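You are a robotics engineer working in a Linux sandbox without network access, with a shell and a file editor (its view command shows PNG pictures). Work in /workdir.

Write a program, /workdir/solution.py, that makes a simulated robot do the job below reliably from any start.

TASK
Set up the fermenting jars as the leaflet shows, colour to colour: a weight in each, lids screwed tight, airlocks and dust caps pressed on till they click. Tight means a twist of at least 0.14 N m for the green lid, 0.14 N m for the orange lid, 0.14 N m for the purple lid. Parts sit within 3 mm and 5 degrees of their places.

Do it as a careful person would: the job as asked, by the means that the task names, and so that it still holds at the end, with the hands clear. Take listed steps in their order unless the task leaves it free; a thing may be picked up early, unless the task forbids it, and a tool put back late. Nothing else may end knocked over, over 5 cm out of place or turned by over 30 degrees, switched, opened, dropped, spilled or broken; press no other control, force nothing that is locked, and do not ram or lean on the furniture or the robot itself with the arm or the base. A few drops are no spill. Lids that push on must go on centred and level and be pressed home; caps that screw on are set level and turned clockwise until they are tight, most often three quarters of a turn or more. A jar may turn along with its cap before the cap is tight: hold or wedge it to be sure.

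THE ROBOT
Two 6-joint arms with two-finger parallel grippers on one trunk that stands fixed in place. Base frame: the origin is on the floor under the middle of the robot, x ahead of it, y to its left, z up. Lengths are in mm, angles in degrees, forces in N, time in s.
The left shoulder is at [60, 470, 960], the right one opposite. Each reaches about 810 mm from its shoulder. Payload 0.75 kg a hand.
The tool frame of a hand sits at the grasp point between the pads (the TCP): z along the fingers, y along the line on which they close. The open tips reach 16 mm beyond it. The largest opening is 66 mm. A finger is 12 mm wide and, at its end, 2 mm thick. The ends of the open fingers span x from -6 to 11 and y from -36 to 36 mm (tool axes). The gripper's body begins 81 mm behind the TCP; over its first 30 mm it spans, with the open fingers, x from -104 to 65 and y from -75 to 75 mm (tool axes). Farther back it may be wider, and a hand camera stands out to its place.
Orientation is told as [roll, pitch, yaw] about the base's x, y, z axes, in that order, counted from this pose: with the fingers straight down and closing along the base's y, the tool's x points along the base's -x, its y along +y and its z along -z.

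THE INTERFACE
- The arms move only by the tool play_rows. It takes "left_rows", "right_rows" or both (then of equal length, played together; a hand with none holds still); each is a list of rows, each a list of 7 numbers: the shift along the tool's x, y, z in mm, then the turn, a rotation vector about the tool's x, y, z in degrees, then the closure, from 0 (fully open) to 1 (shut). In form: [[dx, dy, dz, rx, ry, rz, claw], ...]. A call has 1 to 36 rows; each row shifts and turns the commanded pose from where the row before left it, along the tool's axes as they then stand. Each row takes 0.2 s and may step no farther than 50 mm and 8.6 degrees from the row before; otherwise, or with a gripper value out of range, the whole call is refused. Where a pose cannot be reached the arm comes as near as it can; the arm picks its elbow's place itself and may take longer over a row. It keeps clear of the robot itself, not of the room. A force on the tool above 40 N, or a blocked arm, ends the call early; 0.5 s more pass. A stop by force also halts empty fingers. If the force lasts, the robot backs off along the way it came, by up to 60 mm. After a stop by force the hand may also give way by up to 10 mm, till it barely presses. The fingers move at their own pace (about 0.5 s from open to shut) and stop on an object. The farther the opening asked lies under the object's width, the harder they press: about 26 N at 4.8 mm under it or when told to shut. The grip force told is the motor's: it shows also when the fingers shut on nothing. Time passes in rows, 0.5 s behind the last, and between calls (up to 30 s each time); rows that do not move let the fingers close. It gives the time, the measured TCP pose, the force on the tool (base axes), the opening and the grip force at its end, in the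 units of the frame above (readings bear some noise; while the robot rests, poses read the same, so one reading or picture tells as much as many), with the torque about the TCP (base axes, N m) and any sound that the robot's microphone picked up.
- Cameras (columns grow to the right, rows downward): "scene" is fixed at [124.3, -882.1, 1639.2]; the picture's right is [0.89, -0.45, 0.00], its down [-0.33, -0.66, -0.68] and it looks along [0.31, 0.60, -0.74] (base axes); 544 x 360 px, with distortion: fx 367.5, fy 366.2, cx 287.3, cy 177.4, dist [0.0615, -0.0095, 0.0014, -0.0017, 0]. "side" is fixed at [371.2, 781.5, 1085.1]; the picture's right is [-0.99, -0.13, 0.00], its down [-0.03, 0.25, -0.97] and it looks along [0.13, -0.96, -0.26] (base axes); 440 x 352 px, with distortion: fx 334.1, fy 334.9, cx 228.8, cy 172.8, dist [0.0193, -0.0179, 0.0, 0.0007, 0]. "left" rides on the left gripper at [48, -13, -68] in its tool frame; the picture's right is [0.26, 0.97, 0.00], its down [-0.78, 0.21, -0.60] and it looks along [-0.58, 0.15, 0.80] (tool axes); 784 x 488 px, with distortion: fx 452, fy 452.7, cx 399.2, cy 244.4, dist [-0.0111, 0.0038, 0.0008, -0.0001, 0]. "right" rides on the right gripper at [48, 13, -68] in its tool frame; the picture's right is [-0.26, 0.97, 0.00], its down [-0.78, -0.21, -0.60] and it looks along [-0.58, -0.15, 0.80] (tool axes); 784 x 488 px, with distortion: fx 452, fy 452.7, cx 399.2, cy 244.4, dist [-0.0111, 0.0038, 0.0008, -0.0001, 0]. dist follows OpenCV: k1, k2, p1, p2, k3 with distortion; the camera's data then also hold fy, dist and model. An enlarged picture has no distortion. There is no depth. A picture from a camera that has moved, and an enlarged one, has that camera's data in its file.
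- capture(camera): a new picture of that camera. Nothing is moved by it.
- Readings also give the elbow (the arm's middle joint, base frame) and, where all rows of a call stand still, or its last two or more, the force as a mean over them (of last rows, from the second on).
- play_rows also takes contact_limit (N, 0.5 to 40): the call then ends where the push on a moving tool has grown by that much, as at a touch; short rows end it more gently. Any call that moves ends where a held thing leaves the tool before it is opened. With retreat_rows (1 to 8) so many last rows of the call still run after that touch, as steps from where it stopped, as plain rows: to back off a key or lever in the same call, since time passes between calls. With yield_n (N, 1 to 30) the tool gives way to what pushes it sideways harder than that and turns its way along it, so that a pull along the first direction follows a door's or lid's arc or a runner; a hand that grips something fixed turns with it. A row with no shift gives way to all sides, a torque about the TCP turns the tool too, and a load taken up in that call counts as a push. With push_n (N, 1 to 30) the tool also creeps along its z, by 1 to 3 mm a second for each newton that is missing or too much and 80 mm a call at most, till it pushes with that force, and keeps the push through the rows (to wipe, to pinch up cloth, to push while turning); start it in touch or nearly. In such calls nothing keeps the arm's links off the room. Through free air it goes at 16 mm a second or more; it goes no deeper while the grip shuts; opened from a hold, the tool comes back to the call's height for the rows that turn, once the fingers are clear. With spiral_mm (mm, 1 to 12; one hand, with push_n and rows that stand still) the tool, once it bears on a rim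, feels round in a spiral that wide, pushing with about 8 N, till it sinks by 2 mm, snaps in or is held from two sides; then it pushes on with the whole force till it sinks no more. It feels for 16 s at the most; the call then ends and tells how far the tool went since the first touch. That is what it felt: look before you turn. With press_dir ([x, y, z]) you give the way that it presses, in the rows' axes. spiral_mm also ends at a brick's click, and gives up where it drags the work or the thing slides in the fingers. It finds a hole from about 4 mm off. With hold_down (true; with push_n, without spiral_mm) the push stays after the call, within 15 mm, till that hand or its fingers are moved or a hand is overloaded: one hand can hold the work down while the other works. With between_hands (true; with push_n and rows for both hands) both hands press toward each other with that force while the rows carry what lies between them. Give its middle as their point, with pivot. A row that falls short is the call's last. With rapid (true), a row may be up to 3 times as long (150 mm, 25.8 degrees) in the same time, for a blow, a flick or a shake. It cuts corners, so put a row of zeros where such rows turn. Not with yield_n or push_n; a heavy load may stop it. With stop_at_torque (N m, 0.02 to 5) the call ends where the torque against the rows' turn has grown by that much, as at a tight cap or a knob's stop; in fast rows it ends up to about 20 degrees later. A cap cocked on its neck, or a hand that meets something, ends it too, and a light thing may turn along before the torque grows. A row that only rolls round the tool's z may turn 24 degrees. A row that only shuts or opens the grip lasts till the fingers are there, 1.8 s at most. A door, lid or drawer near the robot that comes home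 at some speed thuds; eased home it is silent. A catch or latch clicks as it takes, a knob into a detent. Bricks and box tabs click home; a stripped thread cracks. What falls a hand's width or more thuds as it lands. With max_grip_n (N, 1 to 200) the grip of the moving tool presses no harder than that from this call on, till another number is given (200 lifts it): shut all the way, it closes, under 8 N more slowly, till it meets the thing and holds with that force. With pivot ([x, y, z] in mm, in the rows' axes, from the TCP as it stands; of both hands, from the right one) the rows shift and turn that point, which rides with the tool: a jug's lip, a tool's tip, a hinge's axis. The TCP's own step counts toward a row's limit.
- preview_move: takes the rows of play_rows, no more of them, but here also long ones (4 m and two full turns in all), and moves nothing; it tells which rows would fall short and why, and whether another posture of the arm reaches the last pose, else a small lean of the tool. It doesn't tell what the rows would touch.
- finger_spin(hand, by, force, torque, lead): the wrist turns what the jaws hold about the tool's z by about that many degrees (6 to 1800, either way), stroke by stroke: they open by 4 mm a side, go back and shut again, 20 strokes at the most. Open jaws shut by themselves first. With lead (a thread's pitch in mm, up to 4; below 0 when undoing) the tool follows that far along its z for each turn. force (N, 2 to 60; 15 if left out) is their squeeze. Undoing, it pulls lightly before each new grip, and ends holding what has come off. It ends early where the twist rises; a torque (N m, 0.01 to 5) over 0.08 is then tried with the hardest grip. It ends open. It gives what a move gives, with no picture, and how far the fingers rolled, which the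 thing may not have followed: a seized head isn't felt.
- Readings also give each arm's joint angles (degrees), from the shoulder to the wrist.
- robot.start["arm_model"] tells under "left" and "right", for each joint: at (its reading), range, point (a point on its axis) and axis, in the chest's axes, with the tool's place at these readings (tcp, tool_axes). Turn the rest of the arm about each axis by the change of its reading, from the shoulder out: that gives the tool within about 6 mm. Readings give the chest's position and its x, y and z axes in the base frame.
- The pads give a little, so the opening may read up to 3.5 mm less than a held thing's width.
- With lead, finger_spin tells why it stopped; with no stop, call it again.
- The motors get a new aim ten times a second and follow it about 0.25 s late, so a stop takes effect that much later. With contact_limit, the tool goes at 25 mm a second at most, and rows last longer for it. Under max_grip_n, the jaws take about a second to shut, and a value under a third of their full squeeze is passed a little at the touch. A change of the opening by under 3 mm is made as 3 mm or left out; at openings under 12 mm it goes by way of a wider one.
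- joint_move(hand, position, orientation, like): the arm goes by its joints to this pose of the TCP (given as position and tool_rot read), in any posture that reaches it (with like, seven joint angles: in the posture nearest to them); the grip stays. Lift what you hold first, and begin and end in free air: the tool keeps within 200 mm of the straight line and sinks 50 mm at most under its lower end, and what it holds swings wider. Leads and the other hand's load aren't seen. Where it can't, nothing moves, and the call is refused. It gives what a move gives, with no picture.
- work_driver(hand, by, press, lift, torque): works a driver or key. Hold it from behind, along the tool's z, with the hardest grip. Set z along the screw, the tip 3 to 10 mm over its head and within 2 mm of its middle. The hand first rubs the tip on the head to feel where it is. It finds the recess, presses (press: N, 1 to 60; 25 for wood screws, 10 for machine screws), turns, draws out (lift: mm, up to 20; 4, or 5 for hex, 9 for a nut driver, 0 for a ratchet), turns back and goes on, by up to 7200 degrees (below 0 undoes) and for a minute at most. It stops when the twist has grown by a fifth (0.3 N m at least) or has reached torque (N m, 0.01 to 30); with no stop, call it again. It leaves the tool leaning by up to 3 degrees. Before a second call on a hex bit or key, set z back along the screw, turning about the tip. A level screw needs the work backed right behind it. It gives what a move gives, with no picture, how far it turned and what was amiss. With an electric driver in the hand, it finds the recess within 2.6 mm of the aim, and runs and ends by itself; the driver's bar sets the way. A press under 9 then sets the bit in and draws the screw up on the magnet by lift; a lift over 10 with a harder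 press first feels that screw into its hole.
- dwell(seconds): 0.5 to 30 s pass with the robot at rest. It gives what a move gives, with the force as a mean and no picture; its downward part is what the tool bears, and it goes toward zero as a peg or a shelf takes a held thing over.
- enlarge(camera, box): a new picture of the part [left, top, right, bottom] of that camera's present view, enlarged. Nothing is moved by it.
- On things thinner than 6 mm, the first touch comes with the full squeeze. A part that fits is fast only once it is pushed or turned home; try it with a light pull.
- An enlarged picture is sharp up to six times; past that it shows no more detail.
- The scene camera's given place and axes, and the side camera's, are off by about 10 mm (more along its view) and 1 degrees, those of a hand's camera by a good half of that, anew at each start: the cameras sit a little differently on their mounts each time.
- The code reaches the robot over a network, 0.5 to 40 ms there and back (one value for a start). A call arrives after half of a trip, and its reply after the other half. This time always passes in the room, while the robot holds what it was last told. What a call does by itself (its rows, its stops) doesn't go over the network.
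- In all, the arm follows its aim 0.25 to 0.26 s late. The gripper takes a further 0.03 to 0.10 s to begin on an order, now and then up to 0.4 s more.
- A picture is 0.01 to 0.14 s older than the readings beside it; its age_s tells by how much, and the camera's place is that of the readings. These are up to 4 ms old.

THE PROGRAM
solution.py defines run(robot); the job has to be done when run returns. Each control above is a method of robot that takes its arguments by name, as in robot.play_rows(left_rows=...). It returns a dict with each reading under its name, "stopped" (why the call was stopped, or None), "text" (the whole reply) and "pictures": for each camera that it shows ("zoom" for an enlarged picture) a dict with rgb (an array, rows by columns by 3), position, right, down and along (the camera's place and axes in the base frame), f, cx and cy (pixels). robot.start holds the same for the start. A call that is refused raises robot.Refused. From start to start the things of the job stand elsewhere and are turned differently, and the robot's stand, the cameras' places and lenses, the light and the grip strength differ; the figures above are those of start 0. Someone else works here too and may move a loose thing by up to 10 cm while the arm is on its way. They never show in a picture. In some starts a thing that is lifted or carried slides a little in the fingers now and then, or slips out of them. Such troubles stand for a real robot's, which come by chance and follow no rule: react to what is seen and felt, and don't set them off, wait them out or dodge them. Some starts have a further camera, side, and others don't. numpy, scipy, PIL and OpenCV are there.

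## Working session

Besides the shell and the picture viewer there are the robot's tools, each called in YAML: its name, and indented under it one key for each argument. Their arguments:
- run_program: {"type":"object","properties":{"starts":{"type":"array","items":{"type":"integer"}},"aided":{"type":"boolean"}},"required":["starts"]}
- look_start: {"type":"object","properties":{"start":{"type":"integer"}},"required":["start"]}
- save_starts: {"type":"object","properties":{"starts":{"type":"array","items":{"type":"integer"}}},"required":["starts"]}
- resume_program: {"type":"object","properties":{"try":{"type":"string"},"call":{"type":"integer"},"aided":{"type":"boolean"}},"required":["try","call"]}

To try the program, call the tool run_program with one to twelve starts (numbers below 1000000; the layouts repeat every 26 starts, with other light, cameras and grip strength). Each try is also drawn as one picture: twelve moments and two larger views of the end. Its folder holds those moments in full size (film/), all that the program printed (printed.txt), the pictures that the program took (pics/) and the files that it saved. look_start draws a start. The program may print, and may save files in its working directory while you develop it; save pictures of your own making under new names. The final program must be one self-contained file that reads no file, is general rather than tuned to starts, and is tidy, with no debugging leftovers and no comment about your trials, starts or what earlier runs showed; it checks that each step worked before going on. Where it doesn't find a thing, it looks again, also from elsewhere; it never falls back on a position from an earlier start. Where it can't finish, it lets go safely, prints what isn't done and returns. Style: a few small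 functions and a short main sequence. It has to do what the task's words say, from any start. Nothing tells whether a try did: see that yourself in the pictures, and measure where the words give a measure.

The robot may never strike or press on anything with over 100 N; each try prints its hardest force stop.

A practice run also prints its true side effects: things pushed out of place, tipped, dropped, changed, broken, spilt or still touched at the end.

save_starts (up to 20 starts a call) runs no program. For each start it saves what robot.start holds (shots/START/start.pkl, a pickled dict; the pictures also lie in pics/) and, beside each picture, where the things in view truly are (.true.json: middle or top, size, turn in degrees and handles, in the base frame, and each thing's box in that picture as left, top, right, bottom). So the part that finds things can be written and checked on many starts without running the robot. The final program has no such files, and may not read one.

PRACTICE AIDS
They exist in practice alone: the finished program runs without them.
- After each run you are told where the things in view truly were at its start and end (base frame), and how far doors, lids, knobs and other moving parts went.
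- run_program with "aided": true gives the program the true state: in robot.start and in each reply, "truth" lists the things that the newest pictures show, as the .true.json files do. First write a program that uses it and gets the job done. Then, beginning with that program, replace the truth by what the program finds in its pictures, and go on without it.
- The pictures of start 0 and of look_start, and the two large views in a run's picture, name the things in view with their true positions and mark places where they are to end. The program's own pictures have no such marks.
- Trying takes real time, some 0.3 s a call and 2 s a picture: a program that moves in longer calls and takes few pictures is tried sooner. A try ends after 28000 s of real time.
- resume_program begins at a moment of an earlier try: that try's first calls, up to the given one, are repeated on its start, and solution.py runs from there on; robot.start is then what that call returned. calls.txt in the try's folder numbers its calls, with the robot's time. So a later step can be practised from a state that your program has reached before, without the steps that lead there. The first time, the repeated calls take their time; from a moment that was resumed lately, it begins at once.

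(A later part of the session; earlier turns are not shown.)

```bash
cd /workdir && ls -la . dev tools runs && cat dev/lib0.py
```

```text
.:
total 48
drwxr-xr-x  9 agent agent 4096 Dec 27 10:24 .
drwxr-xr-x 22 root  root  4096 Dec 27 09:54 ..
-rwxr-xr-x  1 agent agent   44 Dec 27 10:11 build.sh
drwxr-xr-x  2 agent agent 4096 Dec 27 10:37 dev
drwxr-xr-x  2 agent agent 4096 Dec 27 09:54 pics
drwxr-xr-x 10 agent agent 4096 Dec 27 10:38 runs
drwxr-xr-x 28 agent agent 4096 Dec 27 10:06 shots
-rw-r--r--  1 agent agent 3825 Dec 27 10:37 solution.py
drwxr-xr-x  3 agent agent 4096 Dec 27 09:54 start0
drwxr-xr-x  2 agent agent 4096 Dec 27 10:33 tmp
drwxr-xr-x  2 agent agent 4096 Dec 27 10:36 tools

dev:
total 40
drwxr-xr-x 2 agent agent 4096 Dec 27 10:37 .
drwxr-xr-x 9 agent agent 4096 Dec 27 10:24 ..
-rw-r--r-- 1 agent agent 1304 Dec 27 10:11 e1.py
-rw-r--r-- 1 agent agent  872 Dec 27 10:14 e2.py
-rw-r--r-- 1 agent agent 1333 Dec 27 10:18 e3.py
-rw-r--r-- 1 agent agent  872 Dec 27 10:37 e4.py
-rw-r--r-- 1 agent agent 2953 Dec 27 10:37 lib0.py
-rw-r--r-- 1 agent agent 8925 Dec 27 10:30 vis0.py

runs:
total 40
drwxr-xr-x 10 agent agent 4096 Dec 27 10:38 .
drwxr-xr-x  9 agent agent 4096 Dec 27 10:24 ..
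drwxr-xr-x  4 agent agent 4096 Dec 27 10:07 003_start4
drwxr-xr-x  4 agent agent 4096 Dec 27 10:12 004_start4
drwxr-xr-x  4 agent agent 4096 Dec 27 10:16 005_start4
drwxr-xr-x  4 agent agent 4096 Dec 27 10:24 006_start1
drwxr-xr-x  4 agent agent 4096 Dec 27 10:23 006_start18
drwxr-xr-x  4 agent agent 4096 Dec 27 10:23 006_start4
drwxr-xr-x  4 agent agent 4096 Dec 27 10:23 006_start7
drwxr-xr-x  4 agent agent 4096 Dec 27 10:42 007_start7

tools:
total 48
drwxr-xr-x 2 agent agent 4096 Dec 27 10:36 .
drwxr-xr-x 9 agent agent 4096 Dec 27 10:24 ..
-rw-r--r-- 1 agent agent 2848 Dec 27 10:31 ba.py
-rw-r--r-- 1 agent agent 2505 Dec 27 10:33 errmodel.py
-rw-r--r-- 1 agent agent 2462 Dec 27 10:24 finger0.py
-rw-r--r-- 1 agent agent 4006 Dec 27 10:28 finger1.py
-rw-r--r-- 1 agent agent 1384 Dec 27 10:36 fric.py
-rw-r--r-- 1 agent agent  936 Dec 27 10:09 kin.py
-rw-r--r-- 1 agent agent 1632 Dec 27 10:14 ov.py
-rw-r--r-- 1 agent agent 1165 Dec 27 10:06 overview.py
-rw-r--r-- 1 agent agent 3239 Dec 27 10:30 pnp.py
-rw-r--r-- 1 agent agent  842 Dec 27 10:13 sheet.py
import numpy as np, pickle, time, cv2
from scipy.spatial.transform import Rotation as Rot
np.set_printoptions(precision=1,suppress=True,linewidth=200)
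R0=np.diag([-1.,1.,-1.])
def rot(v): return Rot.from_rotvec(np.radians(v)).as_matrix()
def rotvec(R): return np.degrees(Rot.from_matrix(R).as_rotvec())
def att(az,tilt,roll=0): return rot([0,0,az])@rot([0,-tilt,0])@R0@rot([0,0,roll])
def rpy(a): return Rot.from_euler('xyz',a,degrees=True).as_matrix()@R0
SH={'left':np.array([60,470,960.]),'right':np.array([60,-470,960.])}
LOG=[]; MOVES=[]
def say(*a): print(*a,file=open('log.txt','a'))
def save(name='log.pkl'): pickle.dump(LOG,open(name,'wb'))
def truth(r,name): return [t for t in r['truth'] if t['name']==name]
class Arm:
    def __init__(s,robot,side):
        s.robot,s.side=robot,side; s.read(robot.start); s.cp,s.cR=s.p.copy(),s.R.copy(); s.g=0.
    def read(s,r):
        h=s.side; s.r=r
        s.p=np.array(r[h+'_position']); s.R=rpy(r[h+'_tool_rot']); s.F=np.array(r[h+'_contact_force']); s.M=np.array(r[h+'_moment'])
        s.gap=r[h+'_finger_gap']; s.q=np.array(r[h+'_joint angles']); s.gf=r[h+'_grasp_force']
    def az(s,p): d=np.array(p[:2])-SH[s.side][:2]; return np.degrees(np.arctan2(d[1],d[0]))
    def rows(s,p,R,step=30,turn=7):
        p=np.array(p,float); d=p-s.cp; rv=rotvec(s.cR.T@R)
        n=max(1,int(np.ceil(max(np.linalg.norm(d)/step,np.linalg.norm(rv)/turn))))
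        out=[[*((s.cR@rot(rv*i/n)).T@d/n),*(rv/n),s.g] for i in range(n)]
        s.cp,s.cR=p,R
        return out
    def play(s,rows,tag='',**k):
        for i in range(0,len(rows),36):
            r=s.robot.play_rows(**{s.side+'_rows':[[float(x) for x in a] for a in rows[i:i+36]]},**k); s.read(r)
            if r['stopped']: break
        extra=[l for l in r['text'].split('\n') if not l.startswith(('left_','right_','time','chest','left joints','right joints'))]
        MOVES.append(dict(tag=tag,side=s.side,p=s.p,R=s.R,q=s.q,cp=s.cp,cR=s.cR,F=s.F,M=s.M,r={k:v for k,v in r.items() if k!='pictures'})); pickle.dump(MOVES,open('moves.pkl','wb'))
        say(f"{r['time']:6.1f} {s.side[0]} {tag} p{s.p} e{s.p-s.cp} er{rotvec(s.R@s.cR.T)} F{s.F} M{s.M*100} gap{s.gap} gf{s.gf} q{s.q[[0,1,3,4,5,6]]}",r['stopped'] or '',extra or '')
        return r
    def go(s,p,R=None,step=30,turn=7,rest=0,tag='go',**k):
        return s.play(s.rows(p,s.cR if R is None else R,step,turn)+[[0]*6+[s.g]]*rest,tag,**k)
    def grip(s,g,n=2,**k):
        s.g=g; return s.play([[0]*6+[g]]*n,'grip',**k)
    def wait(s,n=2,**k): return s.play([[0]*6+[s.g]]*n,'wait',**k)
    def snap(s,tag='',cam=None,box=None):
        r=s.robot.capture(camera=cam or s.side) if box is None else s.robot.enlarge(camera=cam or s.side,box=[int(b) for b in box])
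        pic=list(r['pictures'].values())[0]
        LOG.append(dict(tag=tag,side=s.side,cam=cam or s.side,pic=pic,p=s.p,R=s.R,q=s.q,cp=s.cp,cR=s.cR,gap=s.gap,truth=r.get('truth'),time=s.r['time'])); save()
        return pic
```

```bash
cd /workdir && cat dev/vis0.py && cat tools/errmodel.py && cat tools/fric.py
```

```text
import numpy as np, cv2
from scipy.spatial.transform import Rotation
from scipy.ndimage import map_coordinates
np.set_printoptions(precision=2,suppress=True,linewidth=200)
def rot(v): return Rotation.from_rotvec(np.radians(v)).as_matrix()
def rotvec(R): return np.degrees(Rotation.from_matrix(R).as_rotvec())
def frame(p=(0,0,0),R=np.eye(3)):
    T=np.eye(4); T[:3,:3]=R; T[:3,3]=p; return T
def inv(T): return frame(-T[:3,:3].T@T[:3,3],T[:3,:3].T)
def apply(T,X): return X@T[:3,:3].T+T[:3,3]
def nudge(T,x): return frame(T[:3,3]+x[:3],rot(x[3:])@T[:3,:3])
R0=np.diag([-1.,1.,-1.])
def mount(side):
    s=1 if side=='left' else -1
    R=np.array([[.256*s,.9667,0],[-.7757,.2055*s,-.5967],[-.5768,.1527*s,.8024]]).T
    return frame([47.55,-12.46*s,-68.07],Rotation.from_matrix(R).as_matrix())
SIG=dict(green=np.array([-.5,1,-.5]),purple=np.array([.5,-1,.5]),orange=np.array([.6,0,-.6]),white=np.array([.6,.2,-.1]),light=np.ones(3)/3,
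  cabbage=np.array([.3,.7,-1]),beet=np.array([1,-1,0.]),carrot=np.array([.6,0,-.6]),wood=np.array([1,0,-1.]))
class View:
    def __init__(s,pic):
        s.pic=pic; s.rgb=cv2.GaussianBlur(pic['rgb'].astype(np.float32),(0,0),.8)
        s.T=frame(pic['position'],Rotation.from_matrix(np.array([pic['right'],pic['down'],pic['along']]).T).as_matrix())
        s.free=np.ones(s.rgb.shape[:2],np.uint8); s.grads={}
    def px(s,P):
        pic=s.pic; z=np.maximum(P[...,2],1); x=P[...,0]/z; y=P[...,1]/z
        k1,k2,p1,p2=pic.get('dist',np.zeros(5))[:4]; r=np.minimum(x*x+y*y,3); k=1+k1*r+k2*r*r
        x,y=x*k+2*p1*x*y+p2*(r+2*x*x),y*k+p1*(r+2*y*y)+2*p2*x*y
        return np.stack([x*pic['f']+pic['cx'],y*pic.get('fy',pic['f'])+pic['cy']],-1)
    def seen(s,u):
        h,w=s.free.shape; x=np.round(u[...,0]).astype(int); y=np.round(u[...,1]).astype(int)
        return (x>2)&(y>2)&(x<w-3)&(y<h-3)&(s.free[y.clip(0,h-1),x.clip(0,w-1)]>0)
    def hide_fingers(s,M,gap):
        for k in(-1,1):
            X=np.array([[7.4,0,16],[-2.4,0,16],[7.4,2.1,16],[-2.4,2.1,16],[-21,4,-36],[-21,28,-36],[13.6,15,-14],[17,30,-18],[22,36,-36],[22,4,-36]])
            X=np.c_[X[:,0],k*(X[:,1]+gap/2),X[:,2]]
            hull=cv2.convexHull(np.int32(s.px(apply(inv(M),X)).clip(-3000,3000))); cv2.fillPoly(s.free,[hull],0); cv2.polylines(s.free,[hull],True,0,9)
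# an edge set: rows of point(3), tangent(3), outward(3), signal(3)
def pack(X,T,O,sig): return np.hstack([X,*[np.broadcast_to(a,X.shape) for a in(T,O,sig)]])
def arc(c,r,z,part,sig,n=24,at=(0,0),trim=.12):
    d=c[:2]-at; b=np.arctan2(d[1],d[0]); al=np.arccos(min(r/np.hypot(*d),1))
    lo,hi=dict(near=(-al+trim,al-trim),far=(al+trim,2*np.pi-al-trim),all=(0,2*np.pi))[part]
    if hi<=lo: return np.zeros((0,12))
    n=max(2,int(n*(hi-lo)/np.pi)); a=b+lo+(hi-lo)*(np.arange(n)+.5)/n; e=np.c_[np.cos(a),np.sin(a),0*a]
    return pack(e*r+[*at,z],np.cross([0,0,1],e),e,sig)
def flanks(c,r,z0,z1,sig,n=4):
    if np.hypot(*c[:2])<r*1.3: return np.zeros((0,12))
    b=np.arctan2(c[1],c[0]); al=np.arccos(r/np.hypot(*c[:2])); a=np.repeat([b-al,b+al],n); e=np.c_[np.cos(a),np.sin(a),0*a]
    return pack(e*r+np.outer(np.tile(z0+(z1-z0)*(np.arange(n)+.5)/n,2),[0,0,1]),[0,0,1],e,sig)
def line(a,b,out,sig,n=12):
    a,b=np.array(a,float),np.array(b,float); return pack(a+np.outer((np.arange(n)+.5)/n,b-a),b-a,out,sig)
def drum(c,r,z0,z1,sig,n=24,m=3,rt=None):
    return np.vstack([arc(c,rt or r,z1,'far' if c[2]>z1 else 'near',sig,n),arc(c,r,z0,'near' if c[2]>z0 else 'far',sig,n),flanks(c,r,z0,z1,sig,m)])
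def clear_of(E,c,r,z0,z1):
    X=E[:,:3]; t=np.linspace(0,1,60)[1:,None,None]**3; P=X+t*(c-X)
    return E[~((np.hypot(P[...,0],P[...,1])<r)&(P[...,2]>z0)&(P[...,2]<z1)).any(0)]
D=dict(lid_r=30,lid_h=17,gr_r=11.5,gr_h=28,cap_r=19.5,cap_h=16.5,cap_tr=18,cap_th=18,w_r=21,w_h=5.5,w_tr=19.5,w_th=7,pitch=95,ring_o=37,ring_i=31.8,
  band_r=30.2,band0=52,band1=68,veg_r=26,veg0=4,veg1=80,col_r=16,col0=16,col1=24,wb_r=20,wb_z=0,holder_h=30,lid_b=0,lid_br=30)
def lid(c,col):
    s=SIG[col]
    rim=clear_of(np.vstack([arc(c,D['lid_r'],D['lid_h'],'far',s),arc(c,D['lid_br'],D['lid_b'],'near',s),flanks(c,D['lid_r'],0,D['lid_h'],s,3),arc(c,D['lid_r'],D['lid_h'],'near',SIG['light']*.7)]),c,D['gr_r']+1.5,D['lid_h'],D['gr_h']+1.5)
    return np.vstack([rim,drum(c,D['gr_r'],D['lid_h'],D['gr_h'],-s,14,2)])
def cap(c,col):
    s=SIG[col]; el=np.arctan2(c[2]-18,np.hypot(*c[:2]))
    far=(D['cap_r'],D['cap_h']) if el>np.pi/4 else (D['cap_tr'],D['cap_th'])
    return np.vstack([arc(c,*far,'far',s),arc(c,D['cap_r'],0,'near',s),flanks(c,D['cap_r'],0,D['cap_h'],s,3)])
def weight(c,col=None):
    s=SIG['white']; el=np.arctan2(c[2]-7,np.hypot(*c[:2]))
    far=(D['w_r'],D['w_h']) if el>np.pi/4 else (D['w_tr'],D['w_th'])
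    return clear_of(np.vstack([arc(c,*far,'far',s),arc(c,D['wb_r'],D['wb_z'],'near',s)]),c,9,6,28)
def holder(c,col=None):
    E=[]; h=D['holder_h']
    for k,col in enumerate(('green','orange','purple')):
        at=np.array([(k-1)*D['pitch'],0]); s=SIG[col] if col!='orange' else np.array([1,-1.3,.3])*1.5
        E.append(arc(c,D['ring_o'],h,'all',s,14,at))
    w=SIG['wood']
    for sx in(-1,1):
        z=0 if c[0]*sx>150 else h; 
        if z: E.append(line([sx*150,-45,z],[sx*150,45,z],[sx,0,0],w,8))
        z=0 if c[1]*sx>47.5 else h
        if z: E.append(line([-145,sx*47.5,z],[145,sx*47.5,z],[0,sx,0],w,20))
    return np.vstack(E)
VEG=dict(green='cabbage',orange='carrot',purple='beet')
def jar(c,col):
    s=SIG[VEG[col]]; b=dict(green=np.array([-1,.8,0.]),purple=np.array([-.3,-.5,1.]),orange=SIG['orange'])[col]
    E=[flanks(c,D['veg_r'],D['veg0'],D['band0']-14,s,6),arc(c,D['veg_r'],D['veg0'],'near',s,16),arc(c,D['veg_r'],D['veg1'],'far' if c[2]>D['veg1'] else 'near',s,16),flanks(c,D['band_r'],D['band0'],D['band1'],b,4)]
    if col!='orange': E+=[arc(c,D['band_r'],D['band0'],'near',b if c[2]>D['band0'] else -b,20),arc(c,D['band_r'],D['band1'],'near',-b if c[2]>D['band1'] else b,20)]
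    return np.vstack(E)
def airlock(c,col):
    s=SIG[col] if col!='orange' else np.array([1,-1.,0])
    return np.vstack([arc(c,D['col_r'],D['col0'],'near',s,16),flanks(c,D['col_r'],D['col0'],D['col1'],s,3),arc(c,D['col_r'],D['col1'],'near',-s,16),arc(c,D['col_r'],D['col1'],'far',s,10)])
def fingers(gap):
    E=[]
    for k in(-1,1):
        f=lambda x,y,z:[x,k*(y+gap/2),z]; s=-SIG['light']
        E+=[line(f(7.7,2.7,14.4),f(12.3,12.4,-8),[1,0,0],s,12),line(f(5.6,0,15.92),f(-.6,0,15.92),[0,-k,0],s,8),line(f(-3.1,.2,13.9),f(-15.9,3.76,-22),[-1,-k,0],s,12)]
    return np.vstack(E)
def place(view,T,E):
    """T: thing in camera frame -> pixels, outward normals"""
    u=view.px(apply(T,E[:,:3])); d=view.px(apply(T,E[:,:3]+E[:,3:6]*1e-3))-u; o=view.px(apply(T,E[:,:3]+E[:,6:9]*1e-3))-u
    n=np.c_[-d[:,1],d[:,0]]; n/=np.linalg.norm(n,axis=1)[:,None]+1e-12
    return u,n*np.sign((n*o).sum(1))[:,None]
def measure(view,T,E,reach,floor=2.):
    u,n=place(view,T,E); ts=np.arange(-reach-1.5,reach+1.6,.5); P=(u[:,None]+ts[None,:,None]*n[:,None]).astype(np.float32)
    v=(cv2.remap(view.rgb,P[...,0],P[...,1],cv2.INTER_LINEAR,borderMode=cv2.BORDER_REPLICATE)*E[:,None,9:]).sum(2)
    d=(v[:,:-4]-v[:,4:])/2; ts=ts[2:-2]; i=(d*(1-.4*np.abs(ts)/reach))[:,1:-1].argmax(1)+1; k=np.arange(len(u))
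    a,b,c=d[k,i-1],d[k,i],d[k,i+1]; off=ts[i]+.5*np.clip((a-c)/(2*(a-2*b+c)-1e-9),-1,1); e=u+off[:,None]*n
    vis=view.seen(u)&(apply(T,E[:,:3])[:,2]>10)
    return e,n,np.clip(b/floor-.7,0,1)*(vis&view.seen(e)),vis
def slide(view,T,E,reach):
    u,n=place(view,T,E); vis=view.seen(u)
    if vis.sum()<10: return np.zeros(2),0
    u,n,S=u[vis],n[vis],E[vis,9:]
    if 'g' not in view.grads:
        im=cv2.GaussianBlur(view.rgb,(0,0),3); view.grads['g']=np.stack([cv2.Sobel(im,-1,1,0),cv2.Sobel(im,-1,0,1)],-1)/8*view.free[...,None,None]
    G=view.grads['g']; h,w=view.free.shape; r=np.arange(-reach,reach+1,3); sh=np.stack(np.meshgrid(r,r),-1).reshape(-1,2)
    U=np.round(u[None]+sh[:,None]).astype(int); g=G[U[...,1].clip(0,h-1),U[...,0].clip(0,w-1)]
    sc=(np.clip(-np.einsum('skcd,kc,kd->sk',g,S,n)/4,-.5,1)*view.seen(U)).mean(1); return sh[sc.argmax()],sc.max()
def solve(f,x,sigma,scale,its=3):
    for _ in range(its):
        r,w=f(x); J=np.array([(f(x+1e-3*v)[0]-r)/1e-3 for v in np.eye(len(x))]).T; w=w/(1+(r/scale)**2)/max(scale/2,.5)**2
        H=J.T@(J*w[:,None])+np.diag(np.array(sigma,float)**-2); x=x-np.linalg.solve(H,J.T@(w*r)+x/np.array(sigma,float)**2)
    return x,H
def shape_of(t):
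    n=t['name']; col={'cabbage':'green','carrot':'orange','beetroot':'purple'}.get(n.split()[0],n.split()[0])
    f={'holder':holder,'jar':jar,'weight':weight,'lid':lid,'airlock':airlock,'cap':cap}[n.split()[-1]]
    return f,col,frame([*t['centre'][:2],t['foot_top_z'][0]],rot([0,0,t['yaw']]))
def draw(im,view,T,E,col=(255,0,0)):
    if len(E)==0: return
    u,n=place(view,T,E)
    for p,v in zip(u,view.seen(u)&(apply(T,E[:,:3])[:,2]>10)):
        if v: cv2.circle(im,tuple(np.int32(p*16)),18,col,-1,cv2.LINE_AA,4)
import sys,pickle; sys.path.insert(0,'/workdir/dev')
from vis0 import *
from scipy.optimize import least_squares
B=pickle.load(open('/workdir/tmp/ba.pkl','rb'))
def chain(side,q):
    s=-1 if side=='left' else 1; T=frame([60,-470*s,960]); out=[]
    for off,ax,a in zip([(0,0,0),(0,0,0),(59.55,0,300),(0,0,200),(0,0,100),(0,0,104.7)],[(0,0,s),(0,1,0),(0,1,0),(0,0,s),(0,1,0),(0,0,s)],q):
        T=T@frame(off,rot(np.array(ax)*a)); out.append((T[:3,3].copy(),T[:3,:3]@np.array(ax)))
    return T@frame([0,0,95]),out
def torque(side,q):
    T,J=chain(side,q); P=[j[0] for j in J]
    coms=[(2,(P[1]+P[2])/2*.4+P[2]*.6,.8),(3,(P[2]+P[3])/2,.32),(4,(P[3]+P[4])/2,.41),(5,(P[4]+P[5])/2,.12),(6,apply(T,np.array([-10,0,-105.])),.55)]
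    return np.array([sum(np.cross(c-p,[0,0,-9.81*m])@a for k,c,m in coms if k>i)/1000 for i,(p,a) in enumerate(J)])
def diff(A,Bm): return np.r_[A[:3,3]-Bm[:3,3],rotvec(A[:3,:3]@Bm[:3,:3].T)]
if __name__=='__main__':
  for run in range(4):
    for side in('right','left'):
        V=[b for b in B if b['run']==run and b['e']['side']==side]
        Q=[b['e']['q'][[0,1,3,4,5,6]] for b in V]; tau=[torque(side,q) for q in Q]
        Wt=[np.linalg.inv(np.linalg.cholesky(b['cov']*4+np.diag([.3,.3,.3,.08,.08,.08])**2)) for b in V]
        if run==0: print('fk check',np.abs([diff(chain(side,q)[0],frame(b['e']['p'],b['e']['R'])) for q,b in zip(Q,V)]).max(0), 'tau',np.mean(tau,0),np.std(tau,0))
        for name,sig in dict(offs=[3]*6+[1e-4]*6+[1e-4]*6+[1e-4]*6+[.3,.3,.3,.2,.2,.2],sag=[3]*6+[1e-4,.5,.5,2,2,1e-4]+[1e-4]*6+[1e-4]*6+[.3,.3,.3,.2,.2,.2],
             tool=[3]*6+[1e-4]*6+[1e-4]*6+[5,5,5,3,3,3]+[.3,.3,.3,.2,.2,.2],all=[3]*6+[1e-4,.5,.5,2,2,1e-4]+[5,5,5,2,2,2]+[5,5,5,3,3,3]+[.3,.3,.3,.2,.2,.2]).items():
            sig=np.array(sig)
            def err(x):
                o=[]
                for b,q,t in zip(V,Q,tau):
                    T0=chain(side,q)[0]; T=chain(side,q+x[:6]+x[6:12]*t)[0]; S=frame([60,470 if side=='left' else -470,960])
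                    T=S@nudge(np.eye(4),x[12:18])@inv(S)@T@inv(T0)@frame(b['e']['p'],b['e']['R'])@nudge(np.eye(4),x[18:24]+x[24:30])@b['M']; o.append(diff(b['T'],T))
                return np.array(o)
            r=least_squares(lambda y:np.r_[np.concatenate([w@e for w,e in zip(Wt,err(y*sig))]),y],np.zeros(30),loss='soft_l1',max_nfev=12); x=r.x*sig; e=err(x)
            print(run,side[0],name.ljust(4),len(V),'cost',int(r.cost),'med',np.median(np.abs(e),0),'|',*[x[i:i+6] for i in range(0,24,6) if sig[i+1]>1e-3])
import sys,pickle; sys.path.insert(0,'/workdir/tools')
from errmodel import *
def ik(side,T,q):
    q=np.array(q,float)
    for _ in range(8):
        Tq,J=chain(side,q); A=np.array([np.r_[np.cross(a,Tq[:3,3]-p)*np.pi/180,a] for p,a in J]).T
        q=q+np.linalg.lstsq(A,diff(T,Tq),rcond=1e-4)[0]
    return q
if __name__=='__main__':
  for st in(1,4,7,18):
    L=pickle.load(open(f'/workdir/runs/006_start{st}/log.pkl','rb'))
    for side in('right','left'):
        V=[e for e in L if e['side']==side and e['tag']=='cal']; rows=[]
        for a,b in zip(V,V[1:]):
            q=b['q'][[0,1,3,4,5,6]]
            if abs(q[4])<15: continue
            Tb=frame(b['cp'],b['cR']); qc=ik(side,Tb,q); qm=ik(side,frame(b['p'],b['R']),q)
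            Tp=frame(b['cp']+.15*(a['cp']-b['cp']),b['cR']@rot(.15*rotvec(b['cR'].T@a['cR']))); d=qc-ik(side,Tp,qc)
            rows.append((qc-qm,d,torque(side,q)))
            if st==1 and side=='right': print(qc-qm,d,torque(side,q)[1:3])
        e=np.array([r[0] for r in rows]); d=np.array([r[1] for r in rows]); o=[]
        for j in range(6):
            k=np.abs(d[:,j])>.4
            if k.sum()<4 or len(set(np.sign(d[k,j])))<2: o.append('-'); continue
            A=np.c_[np.ones(k.sum()),np.sign(d[k,j])]; x=np.linalg.lstsq(A,e[k,j],rcond=None)[0]; o.append(f'{x[0]:.2f}+-{x[1]:.2f}({np.std(e[k,j]-A@x):.2f})')
        print(st,side[0],*o)
```

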